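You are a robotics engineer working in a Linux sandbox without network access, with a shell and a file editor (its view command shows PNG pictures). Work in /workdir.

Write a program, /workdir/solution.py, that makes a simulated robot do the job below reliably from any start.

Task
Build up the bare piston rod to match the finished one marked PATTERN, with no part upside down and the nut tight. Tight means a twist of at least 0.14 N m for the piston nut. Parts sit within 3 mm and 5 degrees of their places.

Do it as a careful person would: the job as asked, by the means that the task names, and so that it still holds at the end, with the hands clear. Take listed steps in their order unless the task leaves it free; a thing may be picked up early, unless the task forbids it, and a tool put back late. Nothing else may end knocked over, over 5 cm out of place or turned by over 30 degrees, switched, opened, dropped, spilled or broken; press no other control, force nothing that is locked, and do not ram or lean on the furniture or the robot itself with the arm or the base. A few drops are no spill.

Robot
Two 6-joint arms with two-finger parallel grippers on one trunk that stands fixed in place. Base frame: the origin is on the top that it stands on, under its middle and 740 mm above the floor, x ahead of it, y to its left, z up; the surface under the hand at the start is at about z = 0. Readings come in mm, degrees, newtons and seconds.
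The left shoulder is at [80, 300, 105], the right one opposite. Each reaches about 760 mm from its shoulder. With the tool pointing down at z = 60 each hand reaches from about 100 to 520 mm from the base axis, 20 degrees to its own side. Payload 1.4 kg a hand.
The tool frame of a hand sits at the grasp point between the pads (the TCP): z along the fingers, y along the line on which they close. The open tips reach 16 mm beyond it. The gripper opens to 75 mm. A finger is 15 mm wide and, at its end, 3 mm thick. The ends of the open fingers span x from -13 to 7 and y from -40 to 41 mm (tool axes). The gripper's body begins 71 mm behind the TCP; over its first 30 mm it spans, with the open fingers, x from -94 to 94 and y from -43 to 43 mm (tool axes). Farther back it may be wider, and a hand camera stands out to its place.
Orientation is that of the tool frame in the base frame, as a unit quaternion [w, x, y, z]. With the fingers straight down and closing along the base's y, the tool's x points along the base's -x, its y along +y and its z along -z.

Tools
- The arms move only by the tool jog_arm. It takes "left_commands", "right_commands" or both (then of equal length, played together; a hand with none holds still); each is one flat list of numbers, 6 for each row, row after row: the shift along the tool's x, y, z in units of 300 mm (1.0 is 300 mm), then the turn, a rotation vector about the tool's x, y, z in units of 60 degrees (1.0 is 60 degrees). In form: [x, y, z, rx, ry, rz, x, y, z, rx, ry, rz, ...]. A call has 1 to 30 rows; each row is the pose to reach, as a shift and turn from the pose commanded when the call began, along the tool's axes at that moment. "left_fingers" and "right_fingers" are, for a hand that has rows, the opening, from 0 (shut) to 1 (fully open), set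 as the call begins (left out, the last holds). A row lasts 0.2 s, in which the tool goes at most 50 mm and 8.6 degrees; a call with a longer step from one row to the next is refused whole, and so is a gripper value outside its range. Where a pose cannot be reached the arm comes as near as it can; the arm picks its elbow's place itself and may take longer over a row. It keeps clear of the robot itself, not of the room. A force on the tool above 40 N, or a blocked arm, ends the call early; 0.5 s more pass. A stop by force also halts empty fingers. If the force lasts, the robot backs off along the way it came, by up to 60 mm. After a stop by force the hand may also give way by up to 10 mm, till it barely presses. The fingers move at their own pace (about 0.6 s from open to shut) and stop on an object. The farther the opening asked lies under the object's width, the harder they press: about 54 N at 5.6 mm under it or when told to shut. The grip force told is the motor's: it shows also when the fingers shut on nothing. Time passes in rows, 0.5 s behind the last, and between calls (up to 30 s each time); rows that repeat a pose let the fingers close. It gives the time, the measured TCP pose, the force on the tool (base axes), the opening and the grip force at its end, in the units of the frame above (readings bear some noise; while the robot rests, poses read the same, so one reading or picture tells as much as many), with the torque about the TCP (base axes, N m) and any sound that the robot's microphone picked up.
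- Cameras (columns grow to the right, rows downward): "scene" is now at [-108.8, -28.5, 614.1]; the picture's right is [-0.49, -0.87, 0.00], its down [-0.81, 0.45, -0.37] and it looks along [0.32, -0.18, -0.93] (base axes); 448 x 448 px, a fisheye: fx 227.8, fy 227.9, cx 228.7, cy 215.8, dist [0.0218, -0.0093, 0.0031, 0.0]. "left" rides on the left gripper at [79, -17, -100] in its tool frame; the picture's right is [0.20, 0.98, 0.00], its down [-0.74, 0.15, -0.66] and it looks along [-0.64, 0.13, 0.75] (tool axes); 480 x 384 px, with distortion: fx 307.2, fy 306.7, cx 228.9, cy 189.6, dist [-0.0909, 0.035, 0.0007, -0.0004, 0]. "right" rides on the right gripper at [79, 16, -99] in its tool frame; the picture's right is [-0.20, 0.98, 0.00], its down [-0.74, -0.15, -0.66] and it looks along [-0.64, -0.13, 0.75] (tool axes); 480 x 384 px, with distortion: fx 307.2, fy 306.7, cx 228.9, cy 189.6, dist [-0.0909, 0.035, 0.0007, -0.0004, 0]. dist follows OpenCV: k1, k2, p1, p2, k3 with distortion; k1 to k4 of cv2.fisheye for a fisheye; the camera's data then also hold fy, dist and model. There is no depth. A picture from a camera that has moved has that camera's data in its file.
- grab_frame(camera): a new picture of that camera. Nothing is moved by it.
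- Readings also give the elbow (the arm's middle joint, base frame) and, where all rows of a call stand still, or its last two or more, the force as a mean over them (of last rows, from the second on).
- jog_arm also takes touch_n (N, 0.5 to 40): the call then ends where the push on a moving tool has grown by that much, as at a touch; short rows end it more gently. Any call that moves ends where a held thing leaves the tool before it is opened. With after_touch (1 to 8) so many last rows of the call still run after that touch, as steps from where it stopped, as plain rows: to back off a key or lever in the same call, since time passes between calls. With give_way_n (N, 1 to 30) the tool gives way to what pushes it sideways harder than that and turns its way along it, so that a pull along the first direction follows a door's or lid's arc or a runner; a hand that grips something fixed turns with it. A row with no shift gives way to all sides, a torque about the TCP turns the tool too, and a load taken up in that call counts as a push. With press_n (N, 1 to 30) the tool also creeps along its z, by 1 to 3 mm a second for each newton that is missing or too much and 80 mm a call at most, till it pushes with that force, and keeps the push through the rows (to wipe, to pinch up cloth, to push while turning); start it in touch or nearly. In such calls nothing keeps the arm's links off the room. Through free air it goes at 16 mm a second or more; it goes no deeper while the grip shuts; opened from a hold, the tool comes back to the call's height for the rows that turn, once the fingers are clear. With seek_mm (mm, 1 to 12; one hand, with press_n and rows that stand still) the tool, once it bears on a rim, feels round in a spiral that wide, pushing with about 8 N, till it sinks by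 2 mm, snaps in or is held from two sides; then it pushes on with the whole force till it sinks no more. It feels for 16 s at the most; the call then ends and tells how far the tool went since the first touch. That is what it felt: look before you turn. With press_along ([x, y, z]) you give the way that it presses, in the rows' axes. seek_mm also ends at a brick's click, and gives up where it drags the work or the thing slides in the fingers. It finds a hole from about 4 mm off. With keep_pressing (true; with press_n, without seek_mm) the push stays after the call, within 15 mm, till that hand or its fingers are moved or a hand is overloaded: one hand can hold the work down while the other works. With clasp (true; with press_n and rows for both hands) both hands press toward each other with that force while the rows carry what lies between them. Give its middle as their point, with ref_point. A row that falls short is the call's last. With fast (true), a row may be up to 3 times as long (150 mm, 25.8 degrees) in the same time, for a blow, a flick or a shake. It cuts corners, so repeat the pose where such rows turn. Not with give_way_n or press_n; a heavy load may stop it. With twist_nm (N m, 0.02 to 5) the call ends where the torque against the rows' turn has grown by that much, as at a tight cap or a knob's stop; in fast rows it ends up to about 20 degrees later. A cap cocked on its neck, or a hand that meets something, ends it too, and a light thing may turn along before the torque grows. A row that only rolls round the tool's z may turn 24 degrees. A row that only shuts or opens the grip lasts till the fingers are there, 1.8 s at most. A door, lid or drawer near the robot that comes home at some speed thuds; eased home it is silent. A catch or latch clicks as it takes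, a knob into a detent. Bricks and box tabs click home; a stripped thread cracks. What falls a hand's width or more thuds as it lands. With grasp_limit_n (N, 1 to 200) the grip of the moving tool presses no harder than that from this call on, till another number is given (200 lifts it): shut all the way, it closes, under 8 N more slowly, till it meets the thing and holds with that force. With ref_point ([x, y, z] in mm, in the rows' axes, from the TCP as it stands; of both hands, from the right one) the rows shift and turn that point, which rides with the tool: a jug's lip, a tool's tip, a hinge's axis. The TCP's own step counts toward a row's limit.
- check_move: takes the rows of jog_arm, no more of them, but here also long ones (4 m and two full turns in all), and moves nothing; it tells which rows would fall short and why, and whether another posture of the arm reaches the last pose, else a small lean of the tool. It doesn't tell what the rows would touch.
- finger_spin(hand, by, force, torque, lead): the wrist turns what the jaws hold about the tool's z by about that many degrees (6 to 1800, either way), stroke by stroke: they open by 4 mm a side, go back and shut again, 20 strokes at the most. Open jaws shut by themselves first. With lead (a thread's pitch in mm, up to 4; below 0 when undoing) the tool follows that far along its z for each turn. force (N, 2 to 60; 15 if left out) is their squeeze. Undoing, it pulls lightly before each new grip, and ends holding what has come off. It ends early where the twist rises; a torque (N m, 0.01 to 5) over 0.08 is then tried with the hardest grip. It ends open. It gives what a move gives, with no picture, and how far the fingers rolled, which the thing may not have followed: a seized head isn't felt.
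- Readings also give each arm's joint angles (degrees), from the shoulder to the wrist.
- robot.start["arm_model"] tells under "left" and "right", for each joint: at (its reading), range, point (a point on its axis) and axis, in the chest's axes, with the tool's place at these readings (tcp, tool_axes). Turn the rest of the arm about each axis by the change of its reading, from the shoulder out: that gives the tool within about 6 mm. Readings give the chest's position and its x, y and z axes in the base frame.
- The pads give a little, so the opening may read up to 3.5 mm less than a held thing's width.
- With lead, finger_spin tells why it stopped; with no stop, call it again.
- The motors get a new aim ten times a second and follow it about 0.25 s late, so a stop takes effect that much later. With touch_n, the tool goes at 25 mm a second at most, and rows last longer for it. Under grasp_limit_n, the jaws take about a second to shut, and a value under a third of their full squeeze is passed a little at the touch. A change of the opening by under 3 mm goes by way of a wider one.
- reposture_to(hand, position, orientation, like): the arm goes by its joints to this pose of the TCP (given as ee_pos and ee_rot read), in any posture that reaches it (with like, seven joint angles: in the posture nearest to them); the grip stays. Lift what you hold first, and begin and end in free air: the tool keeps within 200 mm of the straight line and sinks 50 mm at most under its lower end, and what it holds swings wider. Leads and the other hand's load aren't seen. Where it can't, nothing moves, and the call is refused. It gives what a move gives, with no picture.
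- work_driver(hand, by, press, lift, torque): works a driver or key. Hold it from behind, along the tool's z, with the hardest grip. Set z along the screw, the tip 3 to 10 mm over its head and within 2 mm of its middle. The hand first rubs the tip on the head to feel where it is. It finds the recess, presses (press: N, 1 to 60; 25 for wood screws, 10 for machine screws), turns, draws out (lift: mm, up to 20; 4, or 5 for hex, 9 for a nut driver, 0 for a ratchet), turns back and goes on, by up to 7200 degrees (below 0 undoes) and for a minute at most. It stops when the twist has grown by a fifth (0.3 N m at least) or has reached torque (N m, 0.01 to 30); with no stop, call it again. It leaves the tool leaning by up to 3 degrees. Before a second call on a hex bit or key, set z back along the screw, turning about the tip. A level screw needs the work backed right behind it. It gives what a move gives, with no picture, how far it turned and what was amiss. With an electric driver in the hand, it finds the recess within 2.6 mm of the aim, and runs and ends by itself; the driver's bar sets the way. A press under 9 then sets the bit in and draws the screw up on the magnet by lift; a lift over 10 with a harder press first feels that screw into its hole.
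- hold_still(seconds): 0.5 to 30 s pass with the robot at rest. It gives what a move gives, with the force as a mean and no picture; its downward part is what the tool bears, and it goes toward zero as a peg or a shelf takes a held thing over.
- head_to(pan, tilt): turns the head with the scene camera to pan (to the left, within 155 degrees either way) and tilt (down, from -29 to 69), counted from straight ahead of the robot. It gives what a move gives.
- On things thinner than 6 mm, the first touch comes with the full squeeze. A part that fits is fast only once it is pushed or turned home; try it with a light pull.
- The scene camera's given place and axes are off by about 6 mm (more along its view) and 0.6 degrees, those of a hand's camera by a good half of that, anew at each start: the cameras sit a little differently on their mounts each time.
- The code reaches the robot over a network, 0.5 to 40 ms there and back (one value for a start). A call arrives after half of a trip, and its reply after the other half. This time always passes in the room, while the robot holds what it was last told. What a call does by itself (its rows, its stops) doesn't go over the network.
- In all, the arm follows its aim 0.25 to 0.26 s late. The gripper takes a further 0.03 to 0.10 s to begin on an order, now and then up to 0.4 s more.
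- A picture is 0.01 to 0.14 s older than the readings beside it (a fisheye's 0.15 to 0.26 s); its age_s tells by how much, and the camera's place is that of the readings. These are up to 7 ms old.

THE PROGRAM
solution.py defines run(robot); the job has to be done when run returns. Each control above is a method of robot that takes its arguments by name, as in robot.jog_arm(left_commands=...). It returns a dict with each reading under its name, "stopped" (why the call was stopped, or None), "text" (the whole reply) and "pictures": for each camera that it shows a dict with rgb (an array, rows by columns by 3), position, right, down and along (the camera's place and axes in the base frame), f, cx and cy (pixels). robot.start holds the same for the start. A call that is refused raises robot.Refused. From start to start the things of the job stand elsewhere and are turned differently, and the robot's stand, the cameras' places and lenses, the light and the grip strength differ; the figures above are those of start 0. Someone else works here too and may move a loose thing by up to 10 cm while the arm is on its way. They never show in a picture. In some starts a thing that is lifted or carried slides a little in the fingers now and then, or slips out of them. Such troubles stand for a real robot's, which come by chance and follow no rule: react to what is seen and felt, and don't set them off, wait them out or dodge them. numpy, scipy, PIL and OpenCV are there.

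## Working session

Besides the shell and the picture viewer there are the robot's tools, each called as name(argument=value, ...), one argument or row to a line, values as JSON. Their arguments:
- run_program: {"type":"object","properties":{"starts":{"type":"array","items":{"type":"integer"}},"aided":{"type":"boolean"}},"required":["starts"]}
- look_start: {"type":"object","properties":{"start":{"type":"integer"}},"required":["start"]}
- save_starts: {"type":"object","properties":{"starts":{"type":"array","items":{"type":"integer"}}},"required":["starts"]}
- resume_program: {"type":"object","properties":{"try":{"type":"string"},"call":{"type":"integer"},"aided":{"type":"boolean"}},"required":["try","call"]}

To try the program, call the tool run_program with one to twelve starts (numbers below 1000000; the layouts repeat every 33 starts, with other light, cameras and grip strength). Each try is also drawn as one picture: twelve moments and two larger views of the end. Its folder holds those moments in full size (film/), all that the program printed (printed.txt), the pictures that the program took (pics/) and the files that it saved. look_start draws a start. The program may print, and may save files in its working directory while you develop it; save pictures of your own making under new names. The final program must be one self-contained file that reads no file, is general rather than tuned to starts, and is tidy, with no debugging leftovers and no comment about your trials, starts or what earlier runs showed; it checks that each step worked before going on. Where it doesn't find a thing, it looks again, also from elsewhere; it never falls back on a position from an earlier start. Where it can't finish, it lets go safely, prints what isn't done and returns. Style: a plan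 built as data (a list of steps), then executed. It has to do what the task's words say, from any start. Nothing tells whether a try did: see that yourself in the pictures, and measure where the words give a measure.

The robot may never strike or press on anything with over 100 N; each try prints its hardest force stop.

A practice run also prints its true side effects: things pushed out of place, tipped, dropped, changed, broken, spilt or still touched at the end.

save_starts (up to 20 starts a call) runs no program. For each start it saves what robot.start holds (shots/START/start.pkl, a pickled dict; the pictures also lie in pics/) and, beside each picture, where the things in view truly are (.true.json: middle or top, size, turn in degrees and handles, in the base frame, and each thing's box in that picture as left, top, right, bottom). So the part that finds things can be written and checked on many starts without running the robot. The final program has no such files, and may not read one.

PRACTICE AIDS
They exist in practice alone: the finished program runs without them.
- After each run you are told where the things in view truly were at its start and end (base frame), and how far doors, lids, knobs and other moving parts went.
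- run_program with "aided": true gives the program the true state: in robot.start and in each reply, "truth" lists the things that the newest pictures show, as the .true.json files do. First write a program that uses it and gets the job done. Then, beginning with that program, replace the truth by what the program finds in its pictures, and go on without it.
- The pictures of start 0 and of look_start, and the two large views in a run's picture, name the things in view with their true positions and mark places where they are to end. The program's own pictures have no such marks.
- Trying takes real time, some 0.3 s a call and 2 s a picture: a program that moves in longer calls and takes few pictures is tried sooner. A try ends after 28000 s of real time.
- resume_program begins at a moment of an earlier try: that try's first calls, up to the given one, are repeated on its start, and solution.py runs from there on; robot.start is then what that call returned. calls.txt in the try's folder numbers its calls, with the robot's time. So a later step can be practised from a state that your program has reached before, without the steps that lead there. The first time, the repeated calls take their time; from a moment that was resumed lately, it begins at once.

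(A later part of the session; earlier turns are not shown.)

```bash
cd /workdir; ls; ls src dev; cat dev/final.py; cat dev/lint.py; grep -n "def wrap\|FINGER_TIP\|COLLAR_TOP" -r src
```

```text
dev
pics
runs
shots
solution.py
src
start0
dev:
build.sh
cal.pkl
cal0.py
cal1.pkl
cal1.py
cal2.py
cal3.pkl
cal3.py
cal4.py
cal5.py
collect1.py
collect2.py
dbg.sh
ed.py
env.py
exp1.py
exp2.py
exp3.py
exp4.py
fake.py
final.py
full.py
geo.py
harness.py
held.pkl
kin.py
lib0.py
lint.py
logs.py
lying.pkl
lying_fits.pkl
m.png
mont.py
partobs.pkl
poses6.pkl
poses6b.pkl
res.sh
res_.py
sab.py
scenes.pkl
show.py
src_v1
src_v2
src_v3
stands.pkl
state.py
state_.py
t1.py
t10.py
t11.py
t12.py
t13.py
t14.py
t15.py
t16.py
t17.py
t18.py
t19.py
t2.py
t20.pkl
t20.py
t21.py
t22.py
t23.py
t24.py
t25.py
t26.pkl
t26.py
t27.py
t28.py
t29.py
t3.py
t30.py
t31.py
t32.py
t33.py
t34.py
t35.py
t36.py
t37.py
t38.py
t39.py
t4.py
t40.py
t41.py
t42.py
t43.py
t44.py
t45.py
t46.py
t47.py
t48.py
t49.py
t5.py
t50.py
t51.py
t52.py
t53.py
t54.py
t55.py
t56.py
t57.py
t58.py
t59.py
t6.py
t60.py
t7.py
t8.py
t9.py
trace.py
txt.py
views.pkl
z.png

src:
p1_geometry.py
p2_vision.py
p2b_stand.py
p2c_parts.py
p3_arm.py
p4_motion.py
p5_survey.py
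p6_skills.py
p7_rod.py
p8_plan.py
import glob,re,ast
s=''.join(open(f).read() for f in sorted(glob.glob('/workdir/src/p[1-8]*.py')))
s=re.sub(r'(?m)^ *debug\(.*\n','',s)
s=re.sub(r'(?m)^( *)stopped = (.*)\n\1return stopped\n',r'\1return \2\n',s)
s=s.replace('''def run(robot, first=0, rig=None):
    rig = rig or Rig(robot)
    for index, step in list(enumerate(PLAN))[first:]:''','''def run(robot):
    rig = Rig(robot)
    for index, step in enumerate(PLAN):''')
s=s.rstrip('\n')+'\n'
assert 'debug' not in s and 'first=0' not in s; ast.parse(s)
open('/workdir/solution.py','w').write(s)
print(len(s.split('\n')),'lines; longest',max(map(len,s.split('\n'))))
import ast,collections,builtins
src=open('/workdir/solution.py').read(); t=ast.parse(src)
loads=collections.Counter(n.id for n in ast.walk(t) if isinstance(n,ast.Name) and isinstance(n.ctx,ast.Load))
attrs=collections.Counter(n.attr for n in ast.walk(t) if isinstance(n,ast.Attribute) and isinstance(n.ctx,ast.Load))
defined=set(dir(builtins))
for n in ast.walk(t):
    if isinstance(n,(ast.FunctionDef,ast.ClassDef)):
        defined.add(n.name)
        if not loads[n.name] and not attrs[n.name] and not n.name.startswith('__'): print('unused def',n.name)
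    if isinstance(n,ast.arg): defined.add(n.arg)
    if isinstance(n,ast.ExceptHandler) and n.name: defined.add(n.name)
    if isinstance(n,ast.Name) and isinstance(n.ctx,ast.Store):
        defined.add(n.id)
        if not loads[n.id] and n.id!='_': print('unused name',n.id,n.lineno)
    if isinstance(n,ast.Attribute) and isinstance(n.ctx,ast.Store) and not attrs[n.attr]: print('unused attr',n.attr,n.lineno)
    if isinstance(n,(ast.Import,ast.ImportFrom)):
        for a in n.names:
            defined.add(a.asname or a.name)
            if not loads[a.asname or a.name]: print('unused import',a.name)
    if isinstance(n,ast.FunctionDef):
        used={m.id for m in ast.walk(n) if isinstance(m,ast.Name) and isinstance(m.ctx,ast.Load)}
        for m in ast.walk(n):
            if isinstance(m,ast.Name) and isinstance(m.ctx,ast.Store) and m.id not in used and m.id!='_': print('unused local',m.id,m.lineno)
        for a in n.args.args:
            if a.arg not in used and a.arg!='self': print('unused arg',n.name,a.arg)
print('undefined',set(loads)-defined)
src/p3_arm.py:5:FINGER_TIP = 16.0
src/p2b_stand.py:3:COLLAR_TOP, SHOULDER, THREAD_FOOT, ROD_TOP = 52.0, 142.0, 178.0, 194.0
src/p1_geometry.py:44:def wrap(a, period=360.0):
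```

```bash
cd /workdir; sed -n 1,620p solution.py
```

```text
"""Build up the bare piston rod to match the one marked PATTERN.

Lengths are in mm and angles in degrees. A pose is a 4 x 4 matrix in the base
frame. The arms' readings are some degrees off, so each arm is first calibrated
on the rod's stand, and all poses here are true ones unless they are named read.
"""
import itertools
from dataclasses import dataclass

import cv2
import numpy as np
from scipy.optimize import least_squares
from scipy.sparse.csgraph import dijkstra
from scipy.spatial import ConvexHull
from scipy.spatial.transform import Rotation

UP = np.array([0.0, 0.0, 1.0])
SIDES = ("left", "right")


class Trouble(Exception):
    """A step did not work out; it may be tried again."""


class NoWay(Trouble):
    """No clear way leads to a pose; nothing has moved."""


class Lost(Trouble):
    """A part was not found anywhere on the table."""


# ------------------------------------------------------------------ geometry

def unit(v):
    v = np.asarray(v, float)
    return v / np.maximum(np.linalg.norm(v, axis=-1, keepdims=True), 1e-12)


def angle(a, b):
    return float(np.degrees(np.arccos(np.clip(unit(a) @ unit(b), -1, 1))))


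def wrap(a, period=360.0):
    return (a + period / 2) % period - period / 2


def shift(x=0.0, y=0.0, z=0.0):
    """Translations; the arguments may be arrays."""
    x, y, z = np.broadcast_arrays(x, y, z)
    T = np.tile(np.eye(4), x.shape + (1, 1))
    T[..., 0, 3], T[..., 1, 3], T[..., 2, 3] = x, y, z
    return T


def turn(axis, degrees):
    """Rotations about "x", "y" or "z"; the angle may be an array."""
    a = np.radians(np.asarray(degrees, float))
    i, j = {"x": (1, 2), "y": (2, 0), "z": (0, 1)}[axis]
    T = np.tile(np.eye(4), a.shape + (1, 1))
    T[..., i, i] = T[..., j, j] = np.cos(a)
    T[..., j, i], T[..., i, j] = np.sin(a), -np.sin(a)
    return T


def inv(T):
    return np.linalg.inv(T)


def apply(T, points):
    return np.asarray(points, float) @ T[:3, :3].T + T[:3, 3]


def to_pose(x):
    """The pose of a shift and a rotation vector."""
    T = shift(*x[:3])
    T[:3, :3] = Rotation.from_rotvec(x[3:6], degrees=True).as_matrix()
    return T


def to_vector(T):
    return np.concatenate([T[..., :3, 3], Rotation.from_matrix(T[..., :3, :3]).as_rotvec(degrees=True)], -1)


def swing(a, b):
    """The least rotation that takes direction a to direction b."""
    return to_pose(np.r_[0, 0, 0, unit(np.cross(a, b) + 1e-9 * np.cross(a, [0.6, 0.8, 0])) * angle(a, b)])


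def heading(T):
    return float(np.degrees(np.arctan2(T[1, 0], T[0, 0])))


def aim(azimuth, pitch):
    """A hand that closes level and points `pitch` ahead of straight down, its camera underneath."""
    return turn("z", azimuth) @ turn("y", 180.0 - np.asarray(pitch))


def line_of(a, b, step=8.0):
    """Poses on the straight way from a to b, without a."""
    x = to_vector(inv(a) @ b)
    n = max(1, int(np.ceil(max(np.linalg.norm(x[:3]), 2 * np.linalg.norm(x[3:])) / step)))
    return np.array([a @ to_pose(x * (k + 1) / n) for k in range(n)])


# ------------------------------------------------------- cameras and outlines

BORDER = 120


class View:
    """A picture with its camera's lens and pose."""

    def __init__(self, picture, pose=None):
        self.rgb = np.ascontiguousarray(picture["rgb"])
        self.size = np.array(self.rgb.shape[1::-1])
        self.given_pose = shift(*picture["position"])
        axes = np.array([picture["right"], picture["down"], picture["along"]]).T
        self.given_pose[:3, :3] = Rotation.from_matrix(axes).as_matrix()
        self.pose = self.given_pose if pose is None else pose
        self.focal = np.array([picture["f"], picture["fy"]])
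        self.centre = np.array([picture["cx"], picture["cy"]])
        self.k = np.array(picture["dist"], float)
        self.fisheye = picture["model"] == "fisheye"
        self.blocked = np.zeros(self.rgb.shape[:2], np.uint8)
        smooth = cv2.GaussianBlur(self.rgb.astype(np.float32), (0, 0), 0.6)
        r, g, b = cv2.split(smooth)
        opponent = np.dstack([(r + g + b) / 3, r - b, g - (r + b) / 2])
        self.gradient = [cv2.Sobel(opponent, cv2.CV_32F, i, 1 - i, scale=1 / 8) for i in (1, 0)]
        self.screens = []
        self._strokes = None

    def project(self, points, frame=np.eye(4)):
        """Pixels of points that are given in `frame`."""
        x, y, z = np.moveaxis(apply(inv(self.pose) @ frame, points), -1, 0)
        k = self.k
        if self.fisheye:
            r = np.maximum(np.hypot(x, y), 1e-9)
            t = np.arctan2(r, z)
            gain = t * np.polyval([k[3], k[2], k[1], k[0], 1], t * t) / r
            return np.stack([x * gain, y * gain], -1) * self.focal + self.centre
        x, y = (np.clip(c / np.maximum(z, 1e-3), -3, 3) for c in (x, y))
        r2 = x * x + y * y
        gain = np.polyval([k[4], k[1], k[0], 1], r2)
        return np.stack([x * gain + 2 * k[2] * x * y + k[3] * (r2 + 2 * x * x),
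                         y * gain + 2 * k[3] * x * y + k[2] * (r2 + 2 * y * y)], -1) * self.focal + self.centre

    def rays(self, pixels):
        """Directions, in the base frame, in which these pixels look."""
        matrix = np.array([[self.focal[0], 0, self.centre[0]], [0, self.focal[1], self.centre[1]], [0, 0, 1]])
        undistort = cv2.fisheye.undistortPoints if self.fisheye else cv2.undistortPoints
        flat = undistort(np.reshape(pixels, (-1, 1, 2)).astype(float), matrix, self.k).reshape(-1, 2)
        return unit(np.c_[flat, np.ones(len(flat))]) @ self.pose[:3, :3].T

    def at_height(self, pixels, z):
        rays = self.rays(pixels)
        return self.pose[:3, 3] + rays * (z - self.pose[2, 3]) / np.minimum(rays[:, 2:], -1e-3)

    def frames(self, pixels):
        return np.all((pixels > 3) & (pixels < self.size - 4), -1)

    def shows(self, pixels):
        u, v = np.moveaxis(np.clip(np.round(pixels), 0, self.size - 1).astype(int), -1, 0)
        return self.frames(pixels) & (self.blocked[v, u] == 0)

    def cover(self, corners, frame, margin):
        """Leave out the pixels behind a convex body."""
        hull = cv2.convexHull(np.round(self.project(corners, frame)).astype(np.int32))
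        cv2.polylines(cv2.fillConvexPoly(self.blocked, hull, 1), [hull], True, 1, 2 * margin + 1)

    def cover_balls(self, centres, radii):
        for centre, radius in zip(apply(inv(self.pose), centres), radii):
            if centre[2] > 0.45 * np.linalg.norm(centre) > 0.5 * radius:
                self.cover(np.c_[polygon(radius, 12), np.zeros(12)], self.pose @ shift(*centre) @ swing(UP, centre), 0)

    def strokes(self):
        """For each of eight directions, how much each pixel looks like an edge across it; with an empty border."""
        if self._strokes is None:
            gx, gy = self.gradient
            maps = []
            for a in np.arange(8) * np.pi / 8:
                across = np.linalg.norm(gx * np.cos(a) + gy * np.sin(a), axis=2)
                along = np.linalg.norm(gy * np.cos(a) - gx * np.sin(a), axis=2)
                edge = np.clip((across - 1.2 * along) / 12, 0, 1).astype(np.float32)
                maps.append(cv2.GaussianBlur(edge, (0, 0), 1.2) - 0.7 * cv2.GaussianBlur(edge, (0, 0), 5))
            self._strokes = np.pad(maps, ((0, 0), (BORDER, BORDER), (BORDER, BORDER)))
        return self._strokes


def sample(image, pixels, how=cv2.INTER_CUBIC):
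    grid = pixels.reshape(len(pixels), -1, 2).astype(np.float32)
    return cv2.remap(image, grid[..., 0], grid[..., 1], how).reshape(pixels.shape[:-1] + image.shape[2:])


def polygon(radius, corners):
    t = np.linspace(0, 2 * np.pi, corners, endpoint=False)
    return radius * np.c_[np.cos(t), np.sin(t)]


class Shape:
    """Upright prisms and cylinders, with points along the edges that a camera sees on them."""

    def __init__(self, step):
        self.step = step
        self.points, self.tangents = np.zeros((0, 3)), np.zeros((0, 3))
        self.solids, self.barrels = [], []
        self.bore = None

    def _add(self, points, tangents):
        self.points = np.r_[self.points, points]
        self.tangents = np.r_[self.tangents, np.broadcast_to(tangents, points.shape)]
        return self

    def _spaced(self, a, b):
        n = max(2, round(float(np.linalg.norm(np.subtract(b, a))) / self.step))
        return np.linspace(a, b, n + 1)[1:-1]

    def line(self, a, b):
        return self._add(self._spaced(a, b), unit(np.subtract(b, a)))

    def circle(self, radius, z, x=0.0, y=0.0):
        ring = polygon(1, max(10, round(2 * np.pi * radius / self.step)))
        return self._add(np.c_[radius * ring, 0 * ring[:, 0]] + [x, y, z], np.c_[-ring[:, 1], ring[:, 0], 0 * ring[:, 0]])

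    def solid(self, outline, z0, z1):
        outline = np.array(outline, float)
        side = np.roll(outline, -1, 0) - outline
        normals = unit(np.c_[side[:, 1], -side[:, 0], 0 * side[:, 0]])
        self.solids.append((np.r_[normals, [UP, -UP]], np.r_[(normals[:, :2] * outline).sum(1), z1, -z0]))
        return self

    def hull(self, corners):
        planes = ConvexHull(corners).equations
        self.solids.append((planes[:, :3], -planes[:, 3]))
        return self

    def prism(self, outline, z0, z1):
        for a, b in zip(outline, np.roll(outline, -1, 0)):
            self.line([*a, z0], [*b, z0]).line([*a, z1], [*b, z1]).line([*a, z0], [*a, z1])
        return self.solid(outline, z0, z1)

    def box(self, x0, x1, y0, y1, z0, z1):
        return self.prism([(x0, y0), (x1, y0), (x1, y1), (x0, y1)], z0, z1)

    def cylinder(self, radius, z0, z1, rims=(True, True), chamfer=0.0):
        for z in itertools.compress((z0, z1), rims):
            self.circle(radius - chamfer, z)
        self.barrels.append((radius, self._spaced(z0, z1)))
        return self.solid(polygon(radius, 24), z0, z1)

    def bored(self, radius, mouth, half):
        """A bore from -half to half. From each end, its near mouth shows with radius `mouth`, its far one bare."""
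        self.bore = radius, mouth, half
        return self

    def hides(self, eye, points, margin=0.5):
        hidden = np.zeros(len(points), bool)
        for normals, limits in self.solids:
            rate = (points - eye) @ normals.T
            t = (limits - margin - normals @ eye) / np.where(np.abs(rate) < 1e-9, 1e-9, rate)
            hidden |= np.where(rate < 0, t, 0).max(1).clip(0) < np.where(rate >= 0, t, 1).min(1).clip(None, 1)
        if self.bore:
            radius, _, half = self.bore
            rays = points - eye
            t = ((np.array([[half], [-half]]) - eye[2]) / (rays[:, 2] + 1e-9)).clip(0, 1)
            hidden &= np.linalg.norm(eye[:2] + t[..., None] * rays[:, :2], axis=2).max(0) > radius + margin
        return hidden

    def edges(self, eye):
        points, tangents = [self.points], [self.tangents]
        for radius, heights in self.barrels:
            half = np.arccos(min(radius / max(np.hypot(*eye[:2]), 1e-6), 1))
            for a in np.arctan2(eye[1], eye[0]) + np.array([-half, half]):
                points.append(np.outer(heights, UP) + [radius * np.cos(a), radius * np.sin(a), 0])
                tangents.append(np.tile(UP, (len(heights), 1)))
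        if self.bore:
            radius, mouth, half = self.bore
            ends = Shape(self.step).circle(mouth, np.copysign(half, eye[2])).circle(radius, np.copysign(half - 1, -eye[2]))
            points.append(ends.points)
            tangents.append(ends.tangents)
        points, tangents = np.vstack(points), np.vstack(tangents)
        seen = ~self.hides(eye, points)
        return points[seen], tangents[seen]


def outline_in(view, shape, pose, screens=()):
    """The shape's visible edge points, their pixels and the edges' normals in the picture."""
    eye = view.pose[:3, 3]
    points, tangents = shape.edges(apply(inv(pose), eye))
    for screen, where in [*screens, *view.screens]:
        seen = ~screen.hides(apply(inv(where), eye), apply(inv(where) @ pose, points), margin=-1.0)
        points, tangents = points[seen], tangents[seen]
    pixels = view.project(points, pose)
    along = unit(view.project(points + 0.1 * tangents, pose) - pixels)
    return points, pixels, np.c_[-along[:, 1], along[:, 0]]


def uncrowded(view, pose, points, pixels, normals):
    """An outline without the edges that run close beside nearer ones, and would be mistaken for them."""
    depth, apart = apply(inv(view.pose) @ pose, points)[:, 2], pixels - pixels[:, None]
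    across = np.abs((apart * normals[:, None]).sum(2))
    beside = (across < 3) & ((apart ** 2).sum(2) - across ** 2 < 12) & (np.abs(normals @ normals.T) > 0.9)
    alone = ~(beside & (depth < depth[:, None] - 2)).any(1)
    return points[alone], pixels[alone], normals[alone]


def nearest_edges(view, pixels, normals, reach):
    """How far along each normal the likeliest edge lies, and how distinct it is (0 to 1)."""
    steps = np.arange(-reach - 0.25, reach + 0.26, 0.25)
    along = np.c_[normals[:, 1], -normals[:, 0]]
    grid = (pixels[:, None, None] + steps[:, None, None] * normals[:, None, None]
            + np.array([-1.0, 0, 1])[:, None] * along[:, None, None])
    gx, gy = (sample(g, grid).mean(2) for g in view.gradient)
    strength, skew = (np.linalg.norm(gx * d[:, 0, None, None] + gy * d[:, 1, None, None], axis=2) for d in (normals, along))
    before, here, after = strength[:, :-2], strength[:, 1:-1], strength[:, 2:]
    peak = (here >= before) & (here > after) & (skew[:, 1:-1] < 0.6 * here)
    score = peak * np.minimum(here, 25) * np.exp(-(steps[1:-1] / reach) ** 2)
    best = np.arange(len(pixels)), score.argmax(1)
    a, b, c = before[best], here[best], after[best]
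    offsets = steps[1:-1][best[1]] + 0.25 * np.clip(0.5 * (a - c) / np.minimum(a - 2 * b + c, -1e-6), -1, 1)
    return offsets, np.clip((b - 1.5) / 6, 0, 1) * (score[best] > 0)


def best_shift(view, pixels, normals, reach):
    """The shift in the picture that lays an outline best on its edges, and the score."""
    maps, size = view.strokes(), 2 * reach + 1
    directions = np.round(np.arctan2(normals[:, 1], normals[:, 0]) * 8 / np.pi).astype(int) % 8
    near = np.all((pixels > -reach) & (pixels < view.size + reach - 1), 1)
    total = np.zeros((size, size), np.float32)
    for (u, v), d in zip(np.round(pixels[near]).astype(int) + BORDER - reach, directions[near]):
        total += maps[d, v:v + size, u:u + size]
    row, column = np.unravel_index(total.argmax(), total.shape)
    return np.array([column, row], float) - reach, float(total.max()) / max(len(pixels), 1)


@dataclass
class Fit:
    pose: np.ndarray
    quality: float = 0.0                # share of the visible outline that lies on an edge
    seen: float = 0.0                   # share of the outline that lies in the pictures
    support: float = 0.0                # outline points on an edge, less a share of those that are not
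    covariance: np.ndarray = None       # of the pose, in the shape's own frame


def fit_edges(views, shape, pose, spread, reaches=(4, 3, 2, 1.5, 1.5), screens=(), prior=None):
< truncated lines 346-355 >
...tline
            count += len(points)
            shown = view.frames(pixels)
            if shown.any():
                points, pixels, normals = points[shown], pixels[shown], normals[shown]
                slopes.append(np.stack([((view.project(points, pose @ n) - pixels) * normals).sum(1) / 0.01
                                        for n in nudges], 1))
                found = nearest_edges(view, pixels, normals, reach)
                offsets.append(found[0])
                weights.append(found[1])
        if not slopes:
            return Fit(pose)
        J, offsets, weights = np.vstack(slopes), np.concatenate(offsets), np.concatenate(weights)
        x, pull = np.zeros(6), stiffness @ to_vector(inv(pose) @ prior)
        for scale in (reach, reach / 2, reach / 3):
            w = weights / (1 + ((offsets - J @ x) / scale) ** 2) ** 2
            information = J.T @ (J * w[:, None]) + stiffness
            x = np.linalg.solve(information, J.T @ (w * offsets) + pull)
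        pose = pose @ to_pose(x)
    misses = np.abs(offsets - J @ x) / 0.8
    return Fit(pose, float(np.mean(weights * (misses < 1))), len(weights) / count,
               float(np.sum(weights * np.exp(-misses ** 2) - 0.2)), inv(information))


def closure(view, shape, pose):
    """How well the weakest of the four sides of an outline lies on edges; they are counted from the shape's axis."""
    _, pixels, normals = outline_in(view, shape, pose)
    middle, ahead = view.project([[0, 0, 0], [0, 0, 1]], pose)
    axis = unit(ahead - middle)
    axes = np.array([axis, [-axis[1], axis[0]]])
    places, facing = (pixels - middle) @ axes.T, np.abs(normals @ axes.T)
    offsets, weights = nearest_edges(view, pixels, normals, 1.5)
    good = weights * (np.abs(offsets) < 1) * view.shows(pixels)
    sides = [(facing[:, k] > 0.75) & (s * places[:, k] > 0.5 * np.max(s * places[:, k])) for k in (0, 1) for s in (1, -1)]
    return min(good[side].sum() / max(side.sum(), 3) for side in sides)


def about(point, rotation):
    return shift(*point) @ rotation @ shift(*np.negative(point))


def search(view, shape, pose, reach, rolls=(0,), depths=(0,), screens=()):
    """Turn a pose about the camera till the shape's outline lies best on the picture's edges."""
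    best, camera = (-1.0, pose), view.pose
    for roll, depth in itertools.product(rolls, depths):
        moved = camera @ shift(z=depth) @ turn("z", roll) @ inv(camera) @ pose
        _, pixels, normals = outline_in(view, shape, moved, screens)
        if len(pixels):
            offset, score = best_shift(view, pixels, normals, reach)
            if score > best[0]:
                best = score, about(camera[:3, 3], swing(*view.rays(pixels.mean(0) + [[0, 0], offset]))) @ moved
    return best[1]


# ------------------------------------------------------------------ the stands

COLLAR_TOP, SHOULDER, THREAD_FOOT, ROD_TOP = 52.0, 142.0, 178.0, 194.0


def plate_shape(step):
    shape = Shape(step).box(-40, 40, -50, 50, 0, 9.5)
    for x, y in itertools.product((-31, 31), (-41, 41)):
        shape.circle(5, 9.5, x, y)
    return shape


def stand_shape(step, seated=()):
    shape = plate_shape(step).box(-19, -9, -20, 20, 9.5, 41.7).box(9, 19, -20, 20, 9.5, 41.7)
    shape.solid([(-9, -15), (9, -15), (9, 15), (-9, 15)], 11, 43).solid([(-24, -7), (24, -7), (24, 7), (-24, 7)], 19, 33)
    shape.cylinder(14.8, 43.8, 51.1).cylinder(9.9, 51.1, 140).cylinder(6.5, 140, THREAD_FOOT, (False, False))
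    for part in seated:
        part.added_to(shape, part.seat)
    shape.step = step / 3
    return shape.cylinder(5.6, THREAD_FOOT, ROD_TOP, (False, True), chamfer=0.5)


class TableMap:
    """A picture laid flat at some height, as colours relative to the table's wood."""

    def __init__(self, view, z, low=(-120, -660), high=(760, 600), step=2.0):
        self.low, self.step = np.array(low, float), step
        x, y = np.meshgrid(*(np.arange(a, b, step) for a, b in zip(low, high)), indexing="ij")
        pixels = view.project(np.dstack([x, y, np.full_like(x, z)]))
        self.shown = view.shows(pixels)
        r, g, b = cv2.split(np.log(sample(view.rgb, pixels).astype(np.float32) + 8))
        layers = np.dstack([(r + g + b) / 3, r - b, g - b])
        wood = self.shown & (r - b > 0.35) & (r - g > 0.1)
        typical = np.median(layers[wood], 0) if wood.any() else np.array([4.8, 0.7, 0.4])
        self.light = layers[..., 0] - typical[0]
        self.grey = np.clip(1 - layers[..., 1] / typical[1], -1, 1) * self.shown
        self.yellow = np.clip((layers[..., 2] - typical[2] - 0.2) / 0.3, 0, 1) * self.shown

    def mean(self, layer, region, size):
        """The mean of a layer around each cell, over the offsets where region(x, y) holds."""
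        offsets = np.arange(-round(size / self.step), round(size / self.step) + 1) * self.step
        kernel = region(*np.meshgrid(offsets, offsets, indexing="ij")).astype(np.float32)
        return cv2.filter2D(layer.astype(np.float32), -1, kernel / kernel.sum())

    def roundness(self, layers, radius, order=1):
        """How well a circle around each cell follows a rise outward in the layers (order 2: a rise or a fall)."""
        offsets = np.arange(-round((radius + 4) / self.step), round((radius + 4) / self.step) + 1) * self.step
        spoke = offsets[:, None] + 1j * offsets
        kernel = np.exp(-((abs(spoke) - radius) / 1.5) ** 2)
        kernel = kernel / kernel.sum() * np.exp(1j * order * np.angle(spoke))
        slopes = [np.gradient(cv2.GaussianBlur(np.float32(layer), (0, 0), 0.7), self.step) for layer in layers]
        slopes = np.array([(gx + 1j * gy) ** order for gx, gy in slopes])
        votes = slopes.sum(0) / (abs(slopes).sum(0) + (0.02 if order == 1 else 0.015 ** 2)) * self.shown
        return sum(cv2.filter2D(np.float32(f(votes)), -1, np.float32(f(kernel))) for f in (np.real, np.imag)).clip(0)

    def peak(self, score):
        cell = np.unravel_index(score.argmax(), score.shape)
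        return float(score[cell]), self.low + self.step * np.array(cell)


def patch(yaw, x0, x1, half_width):
    c, s = np.cos(np.radians(yaw)), np.sin(np.radians(yaw))
    return lambda x, y: (c * x + s * y >= x0) & (c * x + s * y <= x1) & (np.abs(c * y - s * x) <= half_width)


def find_stands(view):
    """Rough poses of the bare stand and of the one with the yellow PATTERN sign."""
    floor, raised = TableMap(view, 10, step=3.0), TableMap(view, 26, step=3.0)
    grey = np.clip(floor.grey, 0, 0.7) / 0.7
    bare, marked = [], []
    for yaw in range(-84, 90, 6):
        plate, core, rim = patch(yaw, -37, 37, 47), patch(yaw, -26, 40, 26), patch(yaw, -54, 54, 64)
        margin = patch(yaw, -43, 43, 53)
        inside = floor.mean(grey * (floor.light < 0.1), lambda x, y: plate(x, y) & ~core(x, y), 70)
        outside = floor.mean(grey, lambda x, y: rim(x, y) & ~margin(x, y), 90)
        clevis = raised.mean(raised.yellow, patch(yaw, -22, 22, 20), 35)
        sign = raised.mean(raised.yellow, patch(yaw, -58, -36, 46), 80)
        bare.append((*floor.peak((inside - outside) * np.minimum(clevis / 0.15, 1) - sign), yaw))
        marked.append((*floor.peak(sign * np.minimum(inside / 0.2, 1) + 0.3 * (inside - outside)), yaw))
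    found = [max(candidates, key=lambda c: c[0]) for candidates in (bare, marked)]
    if min(score for score, _, _ in found) < 0.45:
        raise Trouble("the two stands are not both in view")
    return [shift(*place) @ turn("z", yaw) for _, place, yaw in found]


# ------------------------------------------------------------------- the parts

def on_end(pose):
    return abs(pose[2, 2]) > 0.7


class Part:
    """A part with a bore. Its frame lies in its middle, with z up as it sits on the rod."""

    def __init__(self, name, steps, bore, mouth, foot, pinch, flats=False, lines=(), chamfer=0.4):
        """`steps` are (radius, height) from below; `foot` is the height of its lower face on the rod."""
        self.name, self.flats, self.pinch, self.chamfer = name, flats, pinch, chamfer
        self.height = sum(height for _, height in steps)
        self.radius = max(radius for radius, _ in steps)
        self.width = 2 * steps[-1][0] * (np.cos(np.pi / 6) if flats else 1)
        self.hole = (bore + mouth) / 2
        self.seat = foot + self.height / 2
        self.ledge = SHOULDER if bore > 10 else THREAD_FOOT if bore > 6.5 else ROD_TOP
        levels = np.cumsum([0] + [height for _, height in steps]) - self.height / 2
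        self.steps = [(radius, z0, z1) for (radius, _), z0, z1 in zip(steps, levels, levels[1:])]
        self.shape = self.added_to(Shape(1.2 if flats else 2), 0).bored(bore, mouth, self.height / 2)
        for radius, z in lines:
            self.shape.circle(radius, z)
        self.spins = turn("z", [0, 20, -20] if flats else [0])
        self.on_end = [shift(z=self.height / 2) @ turn("x", flip) for flip in (0, 180)[:len(steps)]]
        tilted = turn("y", 90 + np.degrees(np.arctan2(steps[0][0] - steps[-1][0], steps[-1][1])))
        self.on_side = shift(z=-apply(tilted, [self.width / 2, 0, self.height / 2])[2]) @ tilted @ turn("z", 30 * flats)

    def added_to(self, shape, z):
        for index, (radius, z0, z1) in enumerate(self.steps):
            if self.flats:
                shape.prism(polygon(radius - self.chamfer, 6), z + z0, z + z1)
            else:
                shape.cylinder(radius, z + z0, z + z1, (index == 0, True), chamfer=self.chamfer)
        return shape

    def table_under(self, pose):
        """The table's height, as it follows from the pose in which the part is seen."""
        return pose[2, 3] - (self.on_end[0] if on_end(pose) else self.on_side)[2, 3]

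    def block(self, pose):
        lean = np.hypot(*pose[:2, 2])
        half = lean * self.height / 2 * (lean > 0.3)
        along = shift(*pose[:3, 3]) @ turn("z", heading(pose[:, [2]]))
        return block(along, half=(half, 0), radius=self.radius, z=(0, 2 * pose[2, 3]))

    def balls(self):
        """Balls that cover the part, in its own frame."""
        size = min(6.0, self.height / 2)
        rim = polygon(self.radius - size * 0.8, 4 + int(self.radius / 4))
        return np.array([(x, y, z, size * 1.2) for x, y in rim for z in {size - self.height / 2, self.height / 2 - size}])


GLAND = Part("gland", [(27, 14), (23, 22)], 10.2, 11.6, foot=52, pinch=(15, 3), lines=[(14, -18), (23, 4.6), (23, 8.7)])
TUBE = Part("stop tube", [(17, 30)], 10.4, 10.4, foot=88, pinch=(6.5, 2), chamfer=0)
PISTON = Part("piston", [(23, 26)], 6.8, 8.0, foot=142, pinch=(7, 2), lines=[(23.3, z) for z in (-9, -6, -3, 3, 6, 9)])
RING = Part("cushion ring", [(13, 12)], 6.8, 7.4, foot=168, pinch=(5, 10))
NUT = Part("nut", [(10.95, 18)], 6.0, 6.7, foot=180, pinch=(6, 7), flats=True)
PARTS = (GLAND, TUBE, PISTON, RING, NUT)


def sightings(view):
    """Where a picture seems to show parts standing on the table: (score, part, top's middle), best first."""
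    corners = view.at_height(np.array([[0, 0], [0, 1], [1, 0], [1, 1]]) * view.size, 0)[:, :2]
    low, high = np.array([(-120, -720), (680, 520)])
    if not view.fisheye:
        low, high = np.maximum(low, corners.min(0) - 40), np.minimum(high, corners.max(0) + 40)
    found = []
    for part in PARTS if np.all(high - low > 80) else ():
        table = TableMap(view, part.height, low, high)
        radius = part.radius * (0.94 if part.flats else 1)
        hole = table.roundness([table.light], part.hole + 1.5 * (part is GLAND))
        if part is RING:
            face = table.mean(table.grey * (table.light < 0.3), lambda x, y: np.abs(np.hypot(x, y) - 10) < 2, radius)
            score = np.cbrt(table.roundness([table.light, table.grey], radius, 2) * hole ** 2) * np.clip(1.5 - face / 0.3, 0, 1)
        else:
            score = np.sqrt(np.max([table.roundness([-table.grey], r) for r in {radius, part.width / 2}], 0) * hole)
        for cell in np.argwhere((score == cv2.dilate(score, np.ones((11, 11)))) & (score > 0.42)):
            found.append((float(score[tuple(cell)]), part, np.r_[table.low + table.step * cell, part.height]))
    return sorted(found, key=lambda sighting: -sighting[0])


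def fit_on_table(view, part, starts):
    return max((fit_edges([view], part.shape, start, (5, 5, 2, 0.4, 0.4, 15), (3, 2, 1.5, 1.5)) for start in starts),
               key=lambda fit: fit.quality)


def standing(view, part, top):
    """The best fit of a part that stands on the table with its top about there."""
    return fit_on_table(view, part, [shift(*top[:2]) @ stance @ spin for stance in part.on_end for spin in part.spins])


def slid_to_edges(view, part, pose, reach):
    """A pose on the table, shifted so that the part's outline lies best on the picture's edges; with the score."""
    offset, score = best_shift(view, *outline_in(view, part.shape, pose)[1:], reach)
    return score, shift(*view.at_height(view.project(pose[:3, 3]) + offset, pose[2, 3])[0] - pose[:3, 3]) @ pose


def refit(view, part, pose):
    """The best fit of a part near this pose. As a hand's camera has it, the table may lie some mm higher or lower."""
    level = shift(z=-part.table_under(pose)) @ pose
    yaws = (0,) if on_end(pose) and not part.flats else (0, 12, -12)
    return fit_on_table(view, part, [slid_to_edges(view, part, shift(z=z) @ about(level[:3, 3], turn("z", yaw)) @ level, 32)[1]
                                     for z in (0, -4, 4, 8) for yaw in yaws])


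def paleness(view, part, pose):
    """How much greyer the top of a lying part is than the table around it; the brass ring is not."""
    ridge = apply(pose, np.outer(np.linspace(-0.3, 0.3, 7) * part.height, UP)) + pose[2, 3] * UP
    around = pose[:3, 3] * [1, 1, 0] + np.c_[polygon(1.5 * part.radius + 10, 16), np.zeros(16)]
    top, table = (np.log(sample(view.rgb, view.project(points)[None])[0] + 8.0) for points in (ridge, around))
    if part is RING or on_end(pose) or top.mean() < np.median(table) - 0.6:
        return 0.0
    return np.median(table @ [1, 0, -1]) - np.mean(top @ [1, 0, -1])


def find_tumbled(view, part, allowed):
    """A part's pose, on its side or on end, anywhere in the picture where allowed(point) holds; or None."""
    pixels = np.array(list(itertools.product(*(np.arange(45, size - 30, 65) for size in view.size))))
    stances = [turn("z", yaw) @ part.on_side for yaw in range(0, 180 * len(part.on_end), 12)]
    stances += [stance @ spin for stance in part.on_end for spin in part.spins]
    candidates = [slid_to_edges(view, part, shift(*spot[:2]) @ stance, 36)
                  for spot in view.at_height(pixels[view.shows(pixels)], part.radius)
                  if np.linalg.norm(spot - view.pose[:3, 3]) < 360 for stance in stances]
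    poses = (pose for _, pose in sorted(candidates, key=lambda candidate: -candidate[0]) if allowed(pose[:3, 3]))
    fits = [fit_on_table(view, part, [pose]) for pose in itertools.islice(poses, 20)]
    fits += [refit(view, part, fit.pose) for fit in sorted(fits, key=lambda fit: -fit.support)[:3]]
```

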